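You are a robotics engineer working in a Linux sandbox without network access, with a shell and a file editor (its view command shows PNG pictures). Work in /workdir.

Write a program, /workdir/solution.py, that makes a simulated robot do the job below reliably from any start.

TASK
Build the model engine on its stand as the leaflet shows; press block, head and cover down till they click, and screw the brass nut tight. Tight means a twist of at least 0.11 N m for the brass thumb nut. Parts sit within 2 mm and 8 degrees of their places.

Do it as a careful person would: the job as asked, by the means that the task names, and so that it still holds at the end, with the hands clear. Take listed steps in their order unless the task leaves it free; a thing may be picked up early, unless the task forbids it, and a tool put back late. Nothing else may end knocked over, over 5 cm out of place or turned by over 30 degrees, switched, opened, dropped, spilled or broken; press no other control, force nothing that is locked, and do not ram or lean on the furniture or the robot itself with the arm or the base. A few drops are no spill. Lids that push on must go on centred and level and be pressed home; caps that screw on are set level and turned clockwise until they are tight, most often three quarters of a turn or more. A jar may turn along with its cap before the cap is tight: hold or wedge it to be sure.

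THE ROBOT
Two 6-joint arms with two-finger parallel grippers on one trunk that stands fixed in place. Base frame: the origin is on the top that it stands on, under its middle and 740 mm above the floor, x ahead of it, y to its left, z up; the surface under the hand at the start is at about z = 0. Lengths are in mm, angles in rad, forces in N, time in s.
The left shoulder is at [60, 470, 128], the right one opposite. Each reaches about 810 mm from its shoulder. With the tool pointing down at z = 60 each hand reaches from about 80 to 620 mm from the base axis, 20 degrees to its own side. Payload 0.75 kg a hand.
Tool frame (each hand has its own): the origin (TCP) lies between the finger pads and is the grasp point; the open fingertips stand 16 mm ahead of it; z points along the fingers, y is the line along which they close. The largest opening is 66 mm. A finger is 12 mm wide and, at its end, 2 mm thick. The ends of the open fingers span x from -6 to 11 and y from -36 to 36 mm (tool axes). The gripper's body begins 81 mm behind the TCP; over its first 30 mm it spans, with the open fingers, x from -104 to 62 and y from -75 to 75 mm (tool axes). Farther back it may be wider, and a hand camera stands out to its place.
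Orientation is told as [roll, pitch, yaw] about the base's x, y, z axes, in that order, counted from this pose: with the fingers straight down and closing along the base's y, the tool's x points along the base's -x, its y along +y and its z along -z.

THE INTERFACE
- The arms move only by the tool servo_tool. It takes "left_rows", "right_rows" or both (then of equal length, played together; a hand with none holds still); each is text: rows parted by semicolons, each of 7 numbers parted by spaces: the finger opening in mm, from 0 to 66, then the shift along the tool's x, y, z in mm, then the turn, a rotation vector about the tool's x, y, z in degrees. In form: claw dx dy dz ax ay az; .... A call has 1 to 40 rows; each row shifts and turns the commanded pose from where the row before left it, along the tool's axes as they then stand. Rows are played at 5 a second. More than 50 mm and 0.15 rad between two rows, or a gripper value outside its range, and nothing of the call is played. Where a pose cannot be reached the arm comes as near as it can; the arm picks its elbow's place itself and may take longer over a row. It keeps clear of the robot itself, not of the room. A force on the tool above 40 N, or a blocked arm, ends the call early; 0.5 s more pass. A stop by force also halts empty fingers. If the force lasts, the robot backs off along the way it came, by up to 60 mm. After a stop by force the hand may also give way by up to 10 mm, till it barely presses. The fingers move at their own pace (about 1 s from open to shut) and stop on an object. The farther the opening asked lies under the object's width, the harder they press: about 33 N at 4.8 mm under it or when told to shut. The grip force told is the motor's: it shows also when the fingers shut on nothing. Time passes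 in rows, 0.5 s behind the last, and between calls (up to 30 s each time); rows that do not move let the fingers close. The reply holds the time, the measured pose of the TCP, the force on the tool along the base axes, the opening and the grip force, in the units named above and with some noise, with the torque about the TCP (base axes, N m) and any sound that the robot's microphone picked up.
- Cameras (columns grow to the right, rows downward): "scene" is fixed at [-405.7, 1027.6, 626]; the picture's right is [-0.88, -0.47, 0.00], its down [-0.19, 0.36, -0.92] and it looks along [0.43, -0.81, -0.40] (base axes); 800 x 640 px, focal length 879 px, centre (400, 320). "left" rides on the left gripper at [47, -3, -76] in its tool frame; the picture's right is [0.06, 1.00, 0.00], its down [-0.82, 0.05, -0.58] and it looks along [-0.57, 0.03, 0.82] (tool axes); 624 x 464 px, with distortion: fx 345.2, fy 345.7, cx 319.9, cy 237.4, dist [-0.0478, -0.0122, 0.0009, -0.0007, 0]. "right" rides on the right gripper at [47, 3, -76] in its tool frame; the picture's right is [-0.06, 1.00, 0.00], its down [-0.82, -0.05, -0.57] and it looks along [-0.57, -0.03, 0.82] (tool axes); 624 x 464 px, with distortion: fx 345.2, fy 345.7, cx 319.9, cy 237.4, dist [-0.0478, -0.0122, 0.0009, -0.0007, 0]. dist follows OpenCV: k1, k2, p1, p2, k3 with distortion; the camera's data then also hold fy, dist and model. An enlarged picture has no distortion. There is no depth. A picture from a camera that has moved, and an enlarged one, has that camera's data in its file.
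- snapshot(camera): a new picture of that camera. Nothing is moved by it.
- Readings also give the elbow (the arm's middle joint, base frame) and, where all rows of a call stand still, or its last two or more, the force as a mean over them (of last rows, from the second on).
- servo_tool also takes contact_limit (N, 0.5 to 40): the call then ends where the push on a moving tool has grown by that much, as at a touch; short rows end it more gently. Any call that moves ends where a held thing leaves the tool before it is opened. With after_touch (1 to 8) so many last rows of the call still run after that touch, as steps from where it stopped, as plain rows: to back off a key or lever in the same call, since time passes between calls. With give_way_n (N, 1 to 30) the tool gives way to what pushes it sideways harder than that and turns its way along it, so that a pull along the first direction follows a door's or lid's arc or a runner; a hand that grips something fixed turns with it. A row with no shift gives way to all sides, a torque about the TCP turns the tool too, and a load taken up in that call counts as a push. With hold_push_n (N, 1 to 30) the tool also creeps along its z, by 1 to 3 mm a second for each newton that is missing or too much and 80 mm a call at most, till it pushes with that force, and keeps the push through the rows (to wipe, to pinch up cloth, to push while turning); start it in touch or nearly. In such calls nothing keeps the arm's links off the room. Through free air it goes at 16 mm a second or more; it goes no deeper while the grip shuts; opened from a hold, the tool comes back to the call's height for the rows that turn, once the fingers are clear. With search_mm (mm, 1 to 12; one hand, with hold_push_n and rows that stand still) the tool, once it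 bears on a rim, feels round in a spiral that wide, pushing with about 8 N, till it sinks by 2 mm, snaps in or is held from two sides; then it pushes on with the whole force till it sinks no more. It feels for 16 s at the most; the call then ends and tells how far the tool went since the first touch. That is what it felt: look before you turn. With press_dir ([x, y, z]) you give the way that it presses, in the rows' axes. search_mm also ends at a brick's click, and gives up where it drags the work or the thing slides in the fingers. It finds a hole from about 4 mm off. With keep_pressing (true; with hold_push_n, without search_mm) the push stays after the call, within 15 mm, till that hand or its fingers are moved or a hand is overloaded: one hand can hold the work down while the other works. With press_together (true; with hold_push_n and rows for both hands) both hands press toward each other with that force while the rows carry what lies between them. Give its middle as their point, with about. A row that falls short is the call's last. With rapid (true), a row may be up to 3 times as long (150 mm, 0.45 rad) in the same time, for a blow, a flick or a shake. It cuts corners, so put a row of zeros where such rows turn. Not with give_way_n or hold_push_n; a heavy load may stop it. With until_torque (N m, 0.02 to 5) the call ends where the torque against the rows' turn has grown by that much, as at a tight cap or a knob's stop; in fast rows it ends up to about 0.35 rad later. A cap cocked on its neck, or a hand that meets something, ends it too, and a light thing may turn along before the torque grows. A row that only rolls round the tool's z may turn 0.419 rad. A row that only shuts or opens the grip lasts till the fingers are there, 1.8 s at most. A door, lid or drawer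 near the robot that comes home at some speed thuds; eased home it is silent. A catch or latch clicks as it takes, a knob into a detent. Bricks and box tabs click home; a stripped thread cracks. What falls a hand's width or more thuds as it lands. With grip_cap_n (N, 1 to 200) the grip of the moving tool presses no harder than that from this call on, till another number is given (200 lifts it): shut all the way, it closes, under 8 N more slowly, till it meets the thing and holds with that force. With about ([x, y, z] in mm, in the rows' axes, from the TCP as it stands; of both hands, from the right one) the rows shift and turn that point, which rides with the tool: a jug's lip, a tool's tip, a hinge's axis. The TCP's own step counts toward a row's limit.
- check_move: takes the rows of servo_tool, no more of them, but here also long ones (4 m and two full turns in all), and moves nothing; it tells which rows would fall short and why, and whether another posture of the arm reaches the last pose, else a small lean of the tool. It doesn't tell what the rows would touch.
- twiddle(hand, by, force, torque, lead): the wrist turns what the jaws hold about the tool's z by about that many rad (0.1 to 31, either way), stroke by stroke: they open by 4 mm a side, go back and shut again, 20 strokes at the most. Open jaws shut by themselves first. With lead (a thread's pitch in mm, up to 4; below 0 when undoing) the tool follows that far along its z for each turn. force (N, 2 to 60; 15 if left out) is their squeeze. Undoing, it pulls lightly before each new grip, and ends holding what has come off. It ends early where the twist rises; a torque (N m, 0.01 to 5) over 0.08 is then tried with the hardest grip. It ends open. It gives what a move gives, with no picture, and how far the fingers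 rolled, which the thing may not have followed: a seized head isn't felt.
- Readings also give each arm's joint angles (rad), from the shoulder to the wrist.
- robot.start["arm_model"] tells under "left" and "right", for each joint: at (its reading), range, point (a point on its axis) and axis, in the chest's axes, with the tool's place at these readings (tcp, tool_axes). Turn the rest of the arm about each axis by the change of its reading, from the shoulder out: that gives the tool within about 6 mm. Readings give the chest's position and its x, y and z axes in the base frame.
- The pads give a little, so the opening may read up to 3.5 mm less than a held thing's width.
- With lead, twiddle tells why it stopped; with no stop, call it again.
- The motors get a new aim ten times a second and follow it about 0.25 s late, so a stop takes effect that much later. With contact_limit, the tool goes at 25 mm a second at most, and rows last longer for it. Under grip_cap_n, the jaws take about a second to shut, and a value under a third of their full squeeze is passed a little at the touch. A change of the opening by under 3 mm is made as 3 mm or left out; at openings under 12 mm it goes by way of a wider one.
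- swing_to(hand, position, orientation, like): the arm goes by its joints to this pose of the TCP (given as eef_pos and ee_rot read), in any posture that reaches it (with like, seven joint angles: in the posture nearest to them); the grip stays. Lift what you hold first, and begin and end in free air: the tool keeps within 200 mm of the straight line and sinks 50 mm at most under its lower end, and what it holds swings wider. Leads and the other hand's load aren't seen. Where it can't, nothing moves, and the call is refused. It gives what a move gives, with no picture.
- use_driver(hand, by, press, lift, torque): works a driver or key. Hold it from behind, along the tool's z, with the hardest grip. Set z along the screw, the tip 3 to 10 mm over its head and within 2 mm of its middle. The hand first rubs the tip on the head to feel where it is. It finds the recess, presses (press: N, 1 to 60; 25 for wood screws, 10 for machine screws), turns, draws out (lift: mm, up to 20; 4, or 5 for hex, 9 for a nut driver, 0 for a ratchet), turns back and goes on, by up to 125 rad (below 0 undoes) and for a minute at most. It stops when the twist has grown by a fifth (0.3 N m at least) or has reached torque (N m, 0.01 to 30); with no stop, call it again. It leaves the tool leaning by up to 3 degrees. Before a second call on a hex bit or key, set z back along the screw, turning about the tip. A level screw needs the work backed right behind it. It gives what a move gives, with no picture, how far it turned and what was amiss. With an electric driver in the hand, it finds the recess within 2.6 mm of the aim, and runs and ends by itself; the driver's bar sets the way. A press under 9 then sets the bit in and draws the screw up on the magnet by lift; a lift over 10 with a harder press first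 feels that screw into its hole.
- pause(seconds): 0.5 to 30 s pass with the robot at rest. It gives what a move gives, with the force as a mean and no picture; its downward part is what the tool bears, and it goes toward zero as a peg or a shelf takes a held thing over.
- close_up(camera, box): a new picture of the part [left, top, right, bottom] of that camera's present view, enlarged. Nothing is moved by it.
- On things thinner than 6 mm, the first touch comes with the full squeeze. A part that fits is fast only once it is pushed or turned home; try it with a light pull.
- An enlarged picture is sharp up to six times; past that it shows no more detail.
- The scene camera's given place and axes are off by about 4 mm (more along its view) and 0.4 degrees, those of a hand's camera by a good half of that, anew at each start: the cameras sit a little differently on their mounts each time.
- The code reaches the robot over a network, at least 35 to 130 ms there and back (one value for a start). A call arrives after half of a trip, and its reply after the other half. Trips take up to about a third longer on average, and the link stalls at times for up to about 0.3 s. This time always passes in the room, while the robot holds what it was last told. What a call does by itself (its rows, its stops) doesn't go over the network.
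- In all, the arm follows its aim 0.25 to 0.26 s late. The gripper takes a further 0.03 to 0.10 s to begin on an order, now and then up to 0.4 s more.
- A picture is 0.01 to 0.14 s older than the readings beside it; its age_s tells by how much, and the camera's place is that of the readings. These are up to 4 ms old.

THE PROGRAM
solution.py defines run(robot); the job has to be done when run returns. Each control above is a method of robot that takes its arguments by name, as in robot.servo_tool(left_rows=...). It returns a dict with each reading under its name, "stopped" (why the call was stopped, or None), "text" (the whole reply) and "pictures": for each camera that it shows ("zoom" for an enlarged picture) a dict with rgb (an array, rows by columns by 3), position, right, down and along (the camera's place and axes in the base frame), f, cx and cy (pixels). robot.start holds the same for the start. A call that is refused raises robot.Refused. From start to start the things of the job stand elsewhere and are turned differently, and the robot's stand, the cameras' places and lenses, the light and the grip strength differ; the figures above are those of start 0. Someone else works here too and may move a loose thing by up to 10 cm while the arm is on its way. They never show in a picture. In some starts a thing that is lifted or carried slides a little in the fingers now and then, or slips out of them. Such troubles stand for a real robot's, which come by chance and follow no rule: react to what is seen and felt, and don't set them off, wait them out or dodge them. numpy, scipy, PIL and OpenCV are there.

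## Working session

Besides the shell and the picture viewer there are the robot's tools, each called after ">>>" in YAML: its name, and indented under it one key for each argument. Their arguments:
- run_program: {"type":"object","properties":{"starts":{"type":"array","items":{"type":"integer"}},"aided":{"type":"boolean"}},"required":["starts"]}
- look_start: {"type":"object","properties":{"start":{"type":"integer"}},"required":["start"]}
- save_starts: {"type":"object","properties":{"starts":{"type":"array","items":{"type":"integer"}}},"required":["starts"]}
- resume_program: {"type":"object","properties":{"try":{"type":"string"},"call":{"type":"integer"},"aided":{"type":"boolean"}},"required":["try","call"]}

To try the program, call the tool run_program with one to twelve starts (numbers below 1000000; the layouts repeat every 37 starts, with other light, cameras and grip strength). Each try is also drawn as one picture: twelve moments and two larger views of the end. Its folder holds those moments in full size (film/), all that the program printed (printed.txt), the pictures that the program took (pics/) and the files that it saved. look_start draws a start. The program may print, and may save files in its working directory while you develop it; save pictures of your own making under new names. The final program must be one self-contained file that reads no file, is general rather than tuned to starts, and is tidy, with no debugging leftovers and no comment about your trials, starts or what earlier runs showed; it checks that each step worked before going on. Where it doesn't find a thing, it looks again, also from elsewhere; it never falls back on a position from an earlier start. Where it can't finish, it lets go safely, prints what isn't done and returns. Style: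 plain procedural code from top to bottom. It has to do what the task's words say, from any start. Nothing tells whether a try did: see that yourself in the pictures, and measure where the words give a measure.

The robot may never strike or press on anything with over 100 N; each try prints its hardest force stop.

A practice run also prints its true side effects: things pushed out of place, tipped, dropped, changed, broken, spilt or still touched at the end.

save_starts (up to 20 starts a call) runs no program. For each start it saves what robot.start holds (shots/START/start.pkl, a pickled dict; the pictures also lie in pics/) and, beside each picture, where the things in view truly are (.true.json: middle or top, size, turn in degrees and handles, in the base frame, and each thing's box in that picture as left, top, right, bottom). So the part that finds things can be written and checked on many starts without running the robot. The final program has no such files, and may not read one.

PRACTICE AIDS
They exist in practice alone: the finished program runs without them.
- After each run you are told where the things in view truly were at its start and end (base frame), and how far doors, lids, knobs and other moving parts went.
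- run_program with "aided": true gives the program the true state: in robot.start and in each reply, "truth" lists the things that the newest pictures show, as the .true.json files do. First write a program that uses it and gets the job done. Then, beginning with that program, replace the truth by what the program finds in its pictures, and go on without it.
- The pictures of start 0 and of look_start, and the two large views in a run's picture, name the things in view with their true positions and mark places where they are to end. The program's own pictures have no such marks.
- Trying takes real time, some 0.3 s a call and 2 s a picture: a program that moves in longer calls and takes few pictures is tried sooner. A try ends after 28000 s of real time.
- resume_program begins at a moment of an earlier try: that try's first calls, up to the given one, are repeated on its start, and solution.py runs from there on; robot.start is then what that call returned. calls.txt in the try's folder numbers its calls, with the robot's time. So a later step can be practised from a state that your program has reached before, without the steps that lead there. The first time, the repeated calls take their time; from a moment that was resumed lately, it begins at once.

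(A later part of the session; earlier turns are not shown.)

```bash
cd /workdir && grep -v "locate .* True\|  miss" runs/023_start10/dbg.txt | sed 's/  */ /g' | cut -c1-600; head -24 v/top.txt
```

```text
[927 1312] === STEP nut
[933 1319] examine nut [ 0.79 0.61 78.66 1. ] [72.62 35.27 6.55] [-0.11 0.19 -0.07]
[933 1319] PLAN nut 4.3 right 26 [-0.14 -0.14 -0.98] True
[936 1326] refit nut 1 0.82 42 [ 0.03 -0.19 0.12 3.8 4. -0.02]
[940 1332] take [ 0.31 0.08 -1.04 -3.14 -7.37 -0.2 ]
[942 1335] width 24.7 32.9
[943 1337] put 0.8679230862443428
[949 1343] refit nut 2 0.58 56 [ 0.23 -0.05 -0.48 -11.73 -8.81 -1.52]
[954 1346] refit nut 2 0.60 58 [-0. 0.06 0.11 -2.51 1.74 0.72]
[958 1352] down 6.0 [ 0.46 0.73 8.26 3.71 -4.57 0.56] 7.3 
[959 1354] down -2.0 [ 0.67 0.35 -0.33 -0.39 -7.3 1.89] 3.0 
[970 1370] engine 0.69 860 [-0.65 0.19 -5.42]
[970 1370] refit nut 2 0.60 77 [ -0.72 -0.3 -0.19 3.08 13.37 -1158.4 ]
[970 1370] inspect [-0.14 -0.02 4.46] tilt 0.007
[970 1370] SCREW left -1.1093586301378464 [ 0. 0. -1.] [-1.1 0.65 0.7 -0.02 1.75 -0.01]
[977 1383] start w 36.0 tw -0.004 [ 0.21 0.15 -0.37 4.12 -1.49 -0.22] aim-q [ 1.27 -23.74 2.89 -8.19 0.54 -2.27] None
[978 1383] [('brass thumb nut', [306.0, 5.0, 189.0], [-41.0]), ('engine stand', [263.0, 5.0, 76.0], [-90.0])]
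[979 1415] TEXT {'stopped': 'the arm has no room for the strokes', 't': 1415.4, 'heard': 'thud, thud', 'fingers rolled': 2.67, 'strokes': 5, 'pictures': {}} ['t: 1415.4', 'heard: thud, thud', 'fingers rolled: 2.67', 'strokes: 5', 'stopped: the arm has no room for the strokes']
[979 1415] twiddled w 24.7 tw -0.023 [ 0.12 0.68 -5.9 13.52 24. -3067.48] aim-q [ 1.94 -1.55 -55.51 -13.35 43.92 -3069.42] thud, thud
[980 1417] still w 35.8 tw -0.016 [ 0.71 -0.59 -5.99 15.56 26.8 -3071.52] aim-q [ 5.05 1.23 -60.83 -14.48 48.34 -1.11] None
[981 1417] [('brass thumb nut', [307.0, 6.0, 189.0], [168.0]), ('engine stand', [264.0, 6.0, 76.0], [-90.0])]
[982 1462] TEXT {'stopped': 'the force on the tool changed by as much as was asked; the commanded pose is now the measured one', 't': 1462.5, 'fingers rolled': 0.017, 'strokes': 1, 'pictures': {}} ['t: 1462.5', 'stopped: the force on the tool changed by as much as was asked; the commanded pose is now the measured one', 'fingers rolled: 0.017', 'strokes: 1']
[982 1462] twiddled w 65.8 tw -0.012 [ 2.07 1.69 39.04 33.15 31.07 -3066.31] aim-q [ 2.53 -146.6 372.06 -14.06 -224.81 -4.18] None
[983 1464] still w 35.8 tw -0.000 [ 2.69 1.06 39.53 36.22 25.62 -3065.13] aim-q [ 2.57 -159.16 398.49 -9.68 -238.33 3.01] None
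[984 1464] [('brass thumb nut', [307.0, 6.0, 189.0], [168.0]), ('engine stand', [264.0, 6.0, 76.0], [-90.0])]
[985 1468] TEXT {'stopped': 'the jaws are shut, and hold nothing', 't': 1468.1, 'fingers rolled': 0.0, 'strokes': 0, 'pictures': {}} ['t: 1468.1', 'fingers rolled: 0.0', 'strokes: 0', 'stopped: the jaws are shut, and hold nothing']
[985 1468] twiddled w 0.0 tw -0.057 [ 5.09 1.88 33.32 22.21 22.15 -3064.14] aim-q [ 3.76 -210.87 477.83 -12.02 -275.15 3.77] None
[986 1469] still w 36.0 tw 0.005 [ 4.75 2. 31.61 12.73 20.06 -3064.93] aim-q [ 3.72 -219.96 489.65 -13.61 -284.04 -1.61] None
[987 1469] [('brass thumb nut', [307.0, 6.0, 189.0], [168.0]), ('engine stand', [264.0, 6.0, 76.0], [-90.0])]
[988 1473] TEXT {'stopped': 'the jaws are shut, and hold nothing', 't': 1473.4, 'fingers rolled': 0.0, 'strokes': 0, 'pictures': {}} ['t: 1473.4', 'fingers rolled: 0.0', 'strokes: 0', 'stopped: the jaws are shut, and hold nothing']
[988 1473] twiddled w 0.5 tw 0.004 [ 4.65 1.81 31.92 12.74 20.07 -3064.91] aim-q [ 3.97 -219.38 489.65 -13.62 -284.61 -1.35] None
[990 1476] still w 35.5 tw 0.052 [ 5.59 2.05 27.06 1.75 14.88 -3064.89] aim-q [ 4.19 -203.28 438.84 -13.18 -257.87 1.11] None
[991 1476] [('brass thumb nut', [307.0, 6.0, 189.0], [168.0]), ('engine stand', [264.0, 6.0, 76.0], [-90.0])]
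[992 1480] TEXT {'stopped': 'the jaws are shut, and hold nothing', 't': 1479.7, 'fingers rolled': 0.0, 'strokes': 0, 'pictures': {}} ['t: 1479.7', 'fingers rolled: 0.0', 'strokes: 0', 'stopped: the jaws are shut, and hold nothing']
[992 1480] twiddled w 0.0 tw -0.037 [ 2.81 0.81 40.05 32.87 28.33 -3064.23] aim-q [ 4.12 -181.51 444.71 -12.82 -263.42 1.17] None
[993 1481] still w 36.0 tw -0.004 [ 3.03 0.78 39.95 32.95 28.12 -3063.95] aim-q [ 4.3 -191.21 463.71 -12.77 -272.72 0.32] None
[994 1481] [('brass thumb nut', [307.0, 6.0, 189.0], [168.0]), ('engine stand', [264.0, 6.0, 76.0], [-90.0])]
[996 1483] tighten w 0.0 tw 0.012 [ 2.92 0.59 40.24 33.71 26.77 -3065.05] aim-q [ 4.14 -188.97 460.37 -11.58 -271.55 5.68] None
[997 1484] tighten w 0.0 tw 0.042 [ 2.79 0.34 37.99 26.82 23.49 -3069.02] aim-q [ 4.35 -165.57 405.36 -11.17 -244.97 8.71] None
[998 1485] tighten w 0.0 tw 0.024 [ 3.5 0.35 40.52 39.09 29.82 -3070.47] aim-q [ 5.17 -173.38 430.23 -11.76 -253.08 13.35] None
[999 1486] tighten w 0.0 tw 0.066 [ 3.5 0.26 40.53 39.07 29.88 -3070.53] aim-q [ 5.34 -171.27 426.05 -11.78 -251. 19.48] None
[1000 1486] tighten w 0.0 tw -0.005 [ 3.79 -0.44 39.95 36.41 28.47 -3070.56] aim-q [ 6.74 -172.66 426.62 -11.72 -252.16 26.94] None
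[1001 1487] tighten w 0.0 tw 0.011 [ 4.08 -1.1 39.27 35.04 27.98 -3071.9 ] aim-q [ 8.15 -163.93 406.76 -11.74 -242.02 33.2 ] None
[1002 1488] tighten w 0.0 tw 0.002 [ 4.99 -1.44 33.38 18.82 19.24 -3075.59] aim-q [ 9.03 -163.74 384.35 -10.7 -231.79 37.41] None
[1003 1489] tighten w 0.0 tw 0.024 [ 5.7 -1.15 27.07 6.43 13.38 -3073.6 ] aim-q [ 8.92 -151.44 336.99 -10.32 -205.66 46.09] None
[1004 1490] tighten w 0.0 tw -0.016 [ 6.38 -3.01 27.29 6.52 13.38 -3077.64] aim-q [ 12.68 -149.1 333.19 -10.32 -204.2 51.82] None
[1005 1490] tighten w 0.0 tw -0.029 [ 6.48 -3.21 27.49 6.55 13.36 -3077.57] aim-q [ 13.1 -150.89 337.4 -10.32 -206.61 58.28] None
[1006 1491] tighten w 0.0 tw 0.080 [ 5.06 -4.48 39.42 32.17 20.8 -3076.84] aim-q [ 13.46 -171.98 423.19 -8.04 -254.13 65.28] None
[1007 1492] tighten w 0.0 tw 0.060 [ 5.06 -4.47 39.32 32.19 20.69 -3078.91] aim-q [ 13.41 -169.98 418.86 -7.92 -251.83 69.24] None
[1008 1492] tighten w 0.0 tw 0.029 [ 5.06 -4.47 39.22 32.17 20.75 -3078.99] aim-q [ 13.41 -167.84 414.25 -7.94 -249.36 75.19] None
[1009 1493] tighten w 0.0 tw -0.007 [ 7.19 -4.33 27.89 6.97 6.13 -3080.27] aim-q [ 13.95 -165.46 367.18 -5.58 -223.53 82.28] None
[1010 1493] [('brass thumb nut', [307.0, 6.0, 189.0], [168.0]), ('engine stand', [264.0, 6.0, 76.0], [-90.0])]
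[1011 1494] tighten w 0.0 tw 0.043 [ 7.09 -4.42 28.19 8.29 6.95 -3080.39] aim-q [ 14.06 -160.97 359.52 -5.71 -219.35 102.26] None
[1012 1495] tighten w 0.0 tw 0.023 [ 7.9 -5.73 26.73 3.1 0.47 -3082.29] aim-q [ 16.02 -170.53 372.73 -3.05 -227.82 123.47] None
[1013 1496] tighten w 0.0 tw 0.073 [ 9.06 -8.22 27.59 14.15 -0.27 -3090.05] aim-q [ 19.99 -150.83 337.46 0.72 -206.03 141.39] None
[1015 1497] SETBACK the left arm does not reach there
[1025 1512] engine 0.62 895 [-0.62 0.23 -1.71]
[1025 1512] refit nut 2 0.65 82 [ 0.08 0.28 -0.11 0.44 -15.34 3.61]
[1025 1512] inspect [0.12 0.22 4.35] tilt 0.009
[1025 1512] SCREW left -1.102834821392795 [ 0. 0. -1.] [-1.09 0.65 0.69 -0.02 1.76 -0.01]
[1037 1528] start w 36.0 tw 0.034 [ 0.37 -0.24 -1.37 -4.72 0.16 -3.73] aim-q [ -0.46 -34.21 -2.46 1.05 0.11 -3.61] None
[1038 1528] [('brass thumb nut', [307.0, 6.0, 189.0], [173.0]), ('engine stand', [264.0, 6.0, 76.0], [-90.0])]
[1039 1560] TEXT {'stopped': 'the arm has no room for the strokes', 't': 1559.7, 'fingers rolled': 2.67, 'strokes': 5, 'pictures': {}} ['t: 1559.7', 'fingers rolled: 2.67', 'strokes: 5', 'stopped: the arm has no room for the strokes']
[1039 1560] twiddled w 24.7 tw -0.014 [ 1.06 0.52 -5.15 6.65 16.93 -3067.38] aim-q [ 2.74 -20.2 -40.44 -9.97 30.59 -3066.26] None
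[1040 1561] still w 35.8 tw 0.055 [ 1.65 -0.76 -5.04 6.73 16.83 -3071.38] aim-q [ 5.41 -20.03 -40.4 -9.91 30.36 -1.32] None
[1041 1561] [('brass thumb nut', [307.0, 7.0, 189.0], [22.0]), ('engine stand', [264.0, 6.0, 76.0], [-90.0])]
[1042 1589] TEXT {'stopped': 'the arm has no room for the strokes', 't': 1589.2, 'fingers rolled': 0.052, 'strokes': 3, 'pictures': {}} ['t: 1589.2', 'fingers rolled: 0.052', 'strokes: 3', 'stopped: the arm has no room for the strokes']
[1042 1589] twiddled w 25.2 tw 0.041 [ 0.62 1.32 -4.08 12.82 24.64 -2884.44] aim-q [ 2.9 -14.27 -47.37 -14.5 37.18 182.16] None
[1043 1590] still w 36.0 tw 0.063 [ 0.62 1.02 -4.09 13.65 23.07 -2890.53] aim-q [ 2.92 -13.17 -49.32 -13.21 38.22 -5.79] None
[1044 1590] [('brass thumb nut', [307.0, 7.0, 189.0], [21.0]), ('engine stand', [264.0, 6.0, 76.0], [-90.0])]
[1045 1619] TEXT {'stopped': 'the arm has no room for the strokes', 't': 1619.2, 'fingers rolled': 0.122, 'strokes': 3, 'pictures': {}} ['t: 1619.2', 'fingers rolled: 0.122', 'strokes: 3', 'stopped: the arm has no room for the strokes']
[1045 1619] twiddled w 24.7 tw 0.032 [ -0.13 1.36 -3.3 15.07 17.14 -2443.56] aim-q [ 1.77 -11.84 -48.95 -12.41 36.18 440.19] None
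[1046 1620] still w 35.8 tw 0.040 [ -0.03 1.36 -3.2 15.03 16.96 -2446.53] aim-q [ 1.8 -12.59 -47.29 -12.25 35.22 -2.93] None
[1047 1620] [('brass thumb nut', [307.0, 7.0, 189.0], [22.0]), ('engine stand', [264.0, 6.0, 76.0], [-90.0])]
[1048 1653] TEXT {'stopped': 'the arm has no room for the strokes', 't': 1653.3, 'fingers rolled': 0.052, 'strokes': 3, 'pictures': {}} ['t: 1653.3', 'fingers rolled: 0.052', 'strokes: 3', 'stopped: the arm has no room for the strokes']
[1048 1653] twiddled w 49.2 tw 0.001 [ -0.75 -0.32 -8.71 -12. 34.69 -3071.04] aim-q [ 8.59 -11.07 -68.9 -25.79 43.63 -623. ] None
[1050 1656] still w 48.7 tw -0.019 [ -0.85 -0.41 -8.81 -12. 34.71 -3071.08] aim-q [ 8.67 -10.14 -70.89 -25.79 44.68 0.08] None
[1051 1656] [('brass thumb nut', [307.0, 6.0, 189.0], [20.0]), ('engine stand', [264.0, 6.0, 76.0], [-90.0])]
[1052 1679] TEXT {'stopped': 'the force on the tool changed by as much as was asked; the commanded pose is now the measured one', 't': 1679.4, 'fingers rolled': 0.0, 'strokes': 0, 'pictures': {}} ['t: 1679.4', 'stopped: the force on the tool changed by as much as was asked; the commanded pose is now the measured one', 'fingers rolled: 0.0', 'strokes: 0']
[1052 1679] twiddled w 66.0 tw 0.006 [ 0.52 -3.48 25.84 -30.53 45.48 -3069.72] aim-q [ 20.38 -101.22 214.62 -40.12 -157.92 1.29] None
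[1053 1681] still w 36.0 tw 0.000 [ 0.71 -4.08 26.44 -29. 42.77 -3070.75] aim-q [ 20.81 -102.56 219.3 -37.99 -161.08 0.11] None
[1054 1681] [('brass thumb nut', [307.0, 6.0, 189.0], [20.0]), ('engine stand', [264.0, 6.0, 76.0], [-90.0])]
[1056 1683] tighten w 0.0 tw -0.059 [ -0.23 -3.91 35.29 -7.38 54.33 -3067.84] aim-q [ 20.45 -99.77 246.09 -39.63 -174.74 6.98] None
[1057 1684] tighten w 0.0 tw -0.097 [ -0.23 -3.91 35.19 -7.39 54.34 -3067.87] aim-q [ 20.45 -99.22 244.69 -39.63 -173.89 12.99] None
[1058 1684] tighten w 0.0 tw 0.017 [ 2.12 -4.75 24.76 -27.75 47.14 -3073.85] aim-q [ 23.98 -101.39 210.96 -40.26 -152.08 17.61] None
[1059 1685] tighten w 0.0 tw 0.058 [ 1.91 -4.84 25.16 -27.75 47.12 -3073.83] aim-q [ 23.98 -100.65 210.99 -40.27 -152.86 23.61] None
[1060 1686] tighten w 0.0 tw 0.018 [ 1.81 -4.84 25.25 -27.75 47.12 -3073.83] aim-q [ 23.9 -100.08 210.28 -40.26 -152.72 29.52] None
[1061 1687] tighten w 0.0 tw 0.021 [ 2.2 -5.72 25.37 -27.69 47.15 -3075.82] aim-q [ 25.76 -100.07 210.62 -40.26 -153.07 35.38] None
[1062 1688] tighten w 0.0 tw -0.033 [ 2.91 -6.31 24.48 -27.65 47.23 -3077.92] aim-q [ 27.35 -100.18 207.6 -40.23 -149.94 41.02] None
[1063 1688] tighten w 0.0 tw -0.001 [ 2.8 -6.41 24.68 -27.65 47.24 -3077.92] aim-q [ 27.44 -99.56 207.16 -40.23 -150.12 47.1 ] None
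[1064 1689] tighten w 0.0 tw -0.020 [ 2.69 -7.28 24.99 -27.62 47.3 -3079.99] aim-q [ 28.88 -95.49 200.63 -40.2 -147.64 52.58] None
[1065 1690] tighten w 0.0 tw -0.019 [ 3.49 -8.37 25.2 -27.53 47.39 -3079.87] aim-q [ 31.44 -99.03 207.95 -40.31 -151.46 61.06] None
[1066 1691] tighten w 0.0 tw -0.030 [ 3.38 -8.46 25.4 -27.52 47.39 -3079.86] aim-q [ 31.53 -98.41 207.52 -40.32 -151.65 67.14] None
[1067 1692] tighten w 0.0 tw -0.028 [ 3.38 -8.45 25.59 -24.84 48.95 -3079.95] aim-q [ 31.59 -94.83 201.49 -40.49 -147.21 73.2 ] None
[1068 1692] tighten w 0.0 tw -0.023 [ 2.86 -9.93 26.25 -32.33 49.88 -3084.66] aim-q [ 34.72 -94.62 203.31 -43.24 -153.45 76.34] None
[1069 1693] tighten w 0.0 tw -0.042 [ 2.95 -10.01 26.54 -30.36 52.77 -3084.63] aim-q [ 35.42 -92.2 199.82 -44.5 -150.47 82.67] None
[1070 1693] [('brass thumb nut', [307.0, 6.0, 189.0], [20.0]), ('engine stand', [264.0, 6.0, 76.0], [-90.0])]
[1071 1694] tighten w 0.0 tw 0.016 [ 2.85 -10.01 26.84 -30.35 52.74 -3084.58] aim-q [ 35.34 -92.49 201.44 -44.5 -151.8 102.57] None
[1072 1695] tighten w 0.0 tw -0.063 [ 3.76 -10.91 25.56 -32.26 49.99 -3086.7 ] aim-q [ 37.16 -95.77 202.95 -43.25 -151.95 122.81] None
[1073 1695] tighten w 0.0 tw 0.035 [ 5.04 -13.86 23.42 -34.77 45.47 -3092.18] aim-q [ 42.49 -91.64 187.49 -40.83 -143.44 144.06] None
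[1074 1696] tighten w 0.0 tw 0.035 [ 5.14 -13.85 23.41 -33.41 46.24 -3092.22] aim-q [ 42.61 -90.49 185.32 -40.92 -141.43 164.17] None
[1075 1697] tighten w 0.0 tw 0.017 [ 5.04 -13.94 23.51 -33.42 46.26 -3092.24] aim-q [ 42.7 -89.5 183.84 -40.92 -140.94 184.27] None
[1076 1698] tighten w 0.0 tw 0.035 [ 5.32 -15.74 24.08 -23.86 51.85 -3095.67] aim-q [ 46.45 -72.46 154.23 -41.51 -121.4 205.06] None
[1077 1698] [('brass thumb nut', [307.0, 6.0, 189.0], [20.0]), ('engine stand', [264.0, 6.0, 76.0], [-90.0])]
[1083 1704] SETBACK the left arm does not reach there
[1089 1713] engine 0.59 887 [-0.58 0.23 4.63]
[1089 1713] refit nut 2 0.43 54 [ 0.02 -0.11 1.22 7.2 5.05 6.42]
[1089 1713] inspect [0.47 0.11 5.58] tilt 0.011
[1089 1713] SCREW left -1.110183658322599 [ 0. 0. -1.] [-1.09 0.65 0.69 -0.03 1.75 -0.01]
[1100 1727] start w 36.0 tw 0.017 [ 0.16 0.13 -0.52 0.71 1.31 -2.48] aim-q [ -1.25 -27.87 -8.9 -1.25 -1.94 2.4 ] None
[1101 1727] [('brass thumb nut', [307.0, 6.0, 189.0], [20.0]), ('engine stand', [264.0, 6.0, 76.0], [-90.0])]
[1102 1760] TEXT {'stopped': 'the arm has no room for the strokes', 't': 1759.5, 'fingers rolled': 2.67, 'strokes': 5, 'pictures': {}} ['t: 1759.5', 'fingers rolled: 2.67', 'strokes: 5', 'stopped: the arm has no room for the strokes']
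[1102 1760] twiddled w 24.7 tw -0.013 [ 0.5 -0.38 -5.95 13.43 24.45 -3066.83] aim-q [ 2.89 -0.45 -76.13 -9.87 49.22 -3059.06] None
[1103 1761] still w 35.8 tw 0.001 [ -0.02 -0.74 -5.49 6.9 33.1 -3067.38] aim-q [ 5.77 0.93 -77.09 -16.92 47.23 0.97] None
[1104 1761] [('brass thumb nut', [307.0, 6.0, 189.0], [-131.0]), ('engine stand', [264.0, 6.0, 76.0], [-90.0])]
[1105 1791] TEXT {'stopped': 'the grip shut on nothing', 't': 1790.9, 'fingers rolled': 0.035, 'strokes': 2, 'pictures': {}} ['t: 1790.9', 'fingers rolled: 0.035', 'strokes: 2', 'stopped: the grip shut on nothing']
[1105 1791] twiddled w 36.5 tw 0.036 [ -1.16 -3.27 -5.48 -6.21 37.91 -3073.03] aim-q [ 11.66 5.98 -86.05 -23.44 44.58 0.02] None
[1106 1792] still w 36.0 tw -0.027 [ -1.73 -0.61 -6.03 -1.8 42.34 -3067.07] aim-q [ 7.11 7.1 -89.85 -24.85 51.15 1.24] None
[1107 1792] [('brass thumb nut', [307.0, 6.0, 189.0], [-131.0]), ('engine stand', [264.0, 6.0, 76.0], [-90.0])]
[1108 1819] TEXT {'stopped': 'the arm has no room for the strokes', 't': 1819.4, 'fingers rolled': 0.052, 'strokes': 3, 'pictures': {}} ['t: 1819.4', 'fingers rolled: 0.052', 'strokes: 3', 'stopped: the arm has no room for the strokes']
[1108 1819] twiddled w 24.7 tw -0.020 [ -1.65 -2.12 -5.54 -9.76 56.95 -3075.29] aim-q [ 14.02 9.36 -92.46 -35.81 50.59 -2.26] None
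[1109 1821] still w 35.8 tw -0.002 [ -2.15 -1.01 -5.4 -15. 66.29 -3074.7 ] aim-q [ 14.38 8.31 -90.33 -42.86 48.93 -0.58] None
[1110 1821] [('brass thumb nut', [307.0, 6.0, 189.0], [-131.0]), ('engine stand', [264.0, 6.0, 76.0], [-90.0])]
[1111 1848] TEXT {'stopped': 'the arm has no room for the strokes', 't': 1847.6, 'fingers rolled': 0.052, 'strokes': 3, 'pictures': {}} ['t: 1847.6', 'fingers rolled: 0.052', 'strokes: 3', 'stopped: the arm has no room for the strokes']
[1111 1848] twiddled w 25.2 tw 0.035 [ -1.91 -3.19 -4.77 -10.69 62.7 -2903.99] aim-q [ 18.29 10.35 -91.81 -42.17 46.81 174.19] None
[1112 1849] still w 36.2 tw 0.022 [ -2.12 -3.29 -4.57 -10.62 62.47 -2909. ] aim-q [ 18.2 11.54 -93.23 -41.94 47.12 -5.05] None
[1113 1849] [('brass thumb nut', [307.0, 6.0, 189.0], [-132.0]), ('engine stand', [264.0, 6.0, 76.0], [-90.0])]
[1114 1877] TEXT {'stopped': 'the arm has no room for the strokes', 't': 1876.9, 'fingers rolled': 0.052, 'strokes': 3, 'pictures': {}} ['t: 1876.9', 'fingers rolled: 0.052', 'strokes: 3', 'stopped: the arm has no room for the strokes']
[1114 1877] twiddled w 24.7 tw -0.040 [ -4.33 -4.16 -2.86 -36.63 61.19 -3076.12] aim-q [ 19.16 8.28 -81.79 -45.86 26.09 -172.81] None
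[1115 1878] still w 35.8 tw -0.012 [ -2.55 -7.59 -2.71 -36.36 61.43 -3083.09] aim-q [ 26.68 7.89 -80.76 -45.88 25.44 0.51] None
[1116 1878] [('brass thumb nut', [307.0, 6.0, 189.0], [-131.0]), ('engine stand', [264.0, 6.0, 76.0], [-90.0])]
[1119 1881] tighten w 24.2 tw -0.006 [ -4.43 -4.05 -2.97 -34.7 64.07 -3076.12] aim-q [ 19.36 10.94 -86.84 -47.03 30.39 6.1 ] None
[1120 1882] tighten w 24.2 tw -0.005 [ -4.43 -4.14 -2.97 -34.69 64.08 -3076.12] aim-q [ 19.53 11.2 -87.3 -47.04 30.58 12.28] None
[1121 1882] tighten w 24.2 tw -0.015 [ -4.33 -4.15 -2.97 -34.69 64.08 -3076.11] aim-q [ 19.61 10.67 -86.37 -47.04 30.18 18.36] None
[1122 1883] tighten w 24.2 tw 0.015 [ -4.33 -4.14 -2.95 -36.16 66.8 -3075.94] aim-q [ 20.39 10.47 -86.05 -49.09 29.87 24.82] None
[1123 1884] tighten w 24.2 tw 0.028 [ -4.33 -4.13 -2.96 -34.82 67.57 -3075.97] aim-q [ 20.42 11.65 -88.14 -49.17 31.78 30.88] None
[1124 1885] tighten w 24.2 tw 0.019 [ -4.33 -4.23 -2.96 -34.82 67.58 -3075.98] aim-q [ 20.59 11.91 -88.6 -49.18 31.97 37.06] None
[1125 1886] tighten w 24.2 tw -0.002 [ -4.33 -4.23 -2.96 -34.82 67.58 -3075.98] aim-q [ 20.59 11.91 -88.6 -49.18 31.97 43.06] None
[1126 1886] tighten w 24.2 tw 0.002 [ -4.33 -4.22 -2.95 -34.95 71.07 -3075.84] aim-q [ 21.4 12.89 -90.36 -51.3 33.57 49.59] None
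[1127 1887] tighten w 24.2 tw -0.025 [ -4.33 -4.31 -2.95 -34.95 71.08 -3075.84] aim-q [ 21.57 13.15 -90.82 -51.31 33.76 55.77] None
[1128 1888] tighten w 24.2 tw -0.024 [ -4.33 -4.31 -2.95 -34.95 71.08 -3075.84] aim-q [ 21.57 13.15 -90.82 -51.31 33.76 61.77] None
[1129 1889] tighten w 24.2 tw -0.022 [ -4.33 -4.31 -2.95 -34.95 71.08 -3075.84] aim-q [ 21.57 13.15 -90.82 -51.31 33.76 67.77] None
[1130 1889] tighten w 24.2 tw -0.030 [ -4.17 -6.74 -1.31 -50.14 80.15 -3081.73] aim-q [ 29.65 9.01 -78.52 -60.95 18.75 72.95] None
[1131 1890] tighten w 24.2 tw -0.060 [ -4.07 -6.45 -1.51 -50.15 80.12 -3081.72] aim-q [ 29.21 7.92 -77.3 -60.94 18.62 78.5 ] None
[1132 1891] tighten w 24.2 tw -0.022 [ -4.07 -6.35 -1.51 -50.16 80.1 -3081.72] aim-q [ 29.04 7.66 -76.85 -60.94 18.43 84.32] None
[1133 1891] [('brass thumb nut', [304.0, 6.0, 190.0], [-131.0]), ('engine stand', [263.0, 6.0, 77.0], [-90.0])]
[1134 1892] tighten w 24.2 tw 0.023 [ -3.96 -5.94 -1.81 -48.94 84.32 -3081.59] aim-q [ 29.26 8.62 -79.64 -63.12 22.08 104.34] None
[1135 1892] tighten w 24.2 tw -0.011 [ -3.75 -5.44 -2.42 -47.01 87.18 -3081.57] aim-q [ 29.01 9.22 -82.8 -64.28 26.56 124.08] None
[1136 1893] tighten w 24.2 tw -0.021 [ -3.65 -4.84 -2.7 -49.97 92.56 -3081.17] aim-q [ 29.59 7.08 -80.16 -68.33 25.71 144.01] None
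[1137 1894] tighten w 24.2 tw 0.033 [ -3.64 -4.69 -2.91 -44.21 104.74 -3080.79] aim-q [ 31.59 14.8 -94.7 -74. 38.97 165.78] None
[1138 1895] tighten w 24.2 tw -0.019 [ -3.64 -4.79 -3.01 -44.21 104.76 -3080.81] aim-q [ 31.76 15.16 -95.67 -74. 39.57 185.98] None
[1139 1896] tighten w 24.2 tw -0.009 [ -3.64 -4.88 -3. -45.67 107.5 -3080.61] aim-q [ 32.71 15.21 -95.82 -76.05 39.45 206.64] None
[1140 1896] [('brass thumb nut', [306.0, 6.0, 189.0], [-131.0]), ('engine stand', [263.0, 6.0, 76.0], [-90.0])]
[1145 1902] before w 65.8 tw 0.036 [ -28.65 -45.32 60.87 72.31 153.14 -2935.75] aim-q [ 94.31 -18.95 -44.84 -86.97 3.27 212.87] thud
[1146 1903] resync w 65.8 tw -0.002 [ -28.24 -45.15 57.94 63.06 154.07 -2937.85] aim-q [ 0.86 -4.13 -3.41 -2.27 1.67 -1.11] None
[1146 1903] 
right_joint angles: [0.34, -0.297, 0.0, 1.749, 0.01, 1.55, -0.328]
right_elbow: [31.1, -480.2, 431.9]
chest position: [0.1, 0.1, 128.1]
chest axes: [[1.0, 0.0, 0.0], [0.0, 1.0, 0.0], [0.0, 0.0, 1.0]]
[1147 1904] still w 65.8 tw -0.017 [ -28.24 -45.26 57.65 60.58 152.46 -2938. ] aim-q [ 0.81 -5.46 -2.16 -1.7 -0.16 -1.13] None
[1148 1907] parked w 65.8 tw -0.021 [ -368.03 32.54 78.08 85.24 129.52 -2121.38] aim-q [ 4.88 -15.86 2.65 -4.47 -9.03 0.34] None
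[1148 1907] END cpu 13
  PID USER      PR  NI    VIRT    RES    SHR S  %CPU  %MEM     TIME+ COMMAND
    1 root      10 -10   65960  13472   9900 S   0.0   0.3   1:18.58 process_a+
    2 root      20   0       0      0      0 S   0.0   0.0   0:00.00 kthreadd
    3 root      20   0       0      0      0 S   0.0   0.0   0:00.00 pool_work+
    4 root       0 -20       0      0      0 I   0.0   0.0   0:00.00 kworker/R+
    5 root       0 -20       0      0      0 I   0.0   0.0   0:00.00 kworker/R+
  PID USER      PR  NI    VIRT    RES    SHR S  %CPU  %MEM     TIME+ COMMAND
 6658 agent     20   0  549972 160536  59636 S  49.6   3.9   0:02.52 python3.13
    1 root      10 -10   67636  14888   9900 S   0.0   0.4   1:18.64 process_a+
    2 root      20   0       0      0      0 S   0.0   0.0   0:00.00 kthreadd
    3 root      20   0       0      0      0 S   0.0   0.0   0:00.00 pool_work+
    4 root       0 -20       0      0      0 I   0.0   0.0   0:00.00 kworker/R+
  PID USER      PR  NI    VIRT    RES    SHR S  %CPU  %MEM     TIME+ COMMAND
 6655 agent     20   0   18560  14748   8708 S   5.0   0.4   0:00.11 python3.13
    1 root      10 -10   67136  14388   9900 S   0.0   0.4   1:18.69 process_a+
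    2 root      20   0       0      0      0 S   0.0   0.0   0:00.00 kthreadd
    3 root      20   0       0      0      0 S   0.0   0.0   0:00.00 pool_work+
    4 root       0 -20       0      0      0 I   0.0   0.0   0:00.00 kworker/R+
  PID USER      PR  NI    VIRT    RES    SHR S  %CPU  %MEM     TIME+ COMMAND
    1 root      10 -10   67136  14388   9900 S   0.0   0.4   1:18.74 process_a+
    2 root      20   0       0      0      0 S   0.0   0.0   0:00.00 kthreadd
    3 root      20   0       0      0      0 S   0.0   0.0   0:00.00 pool_work+
    4 root       0 -20       0      0      0 I   0.0   0.0   0:00.00 kworker/R+
    5 root       0 -20       0      0      0 I   0.0   0.0   0:00.00 kworker/R+
```

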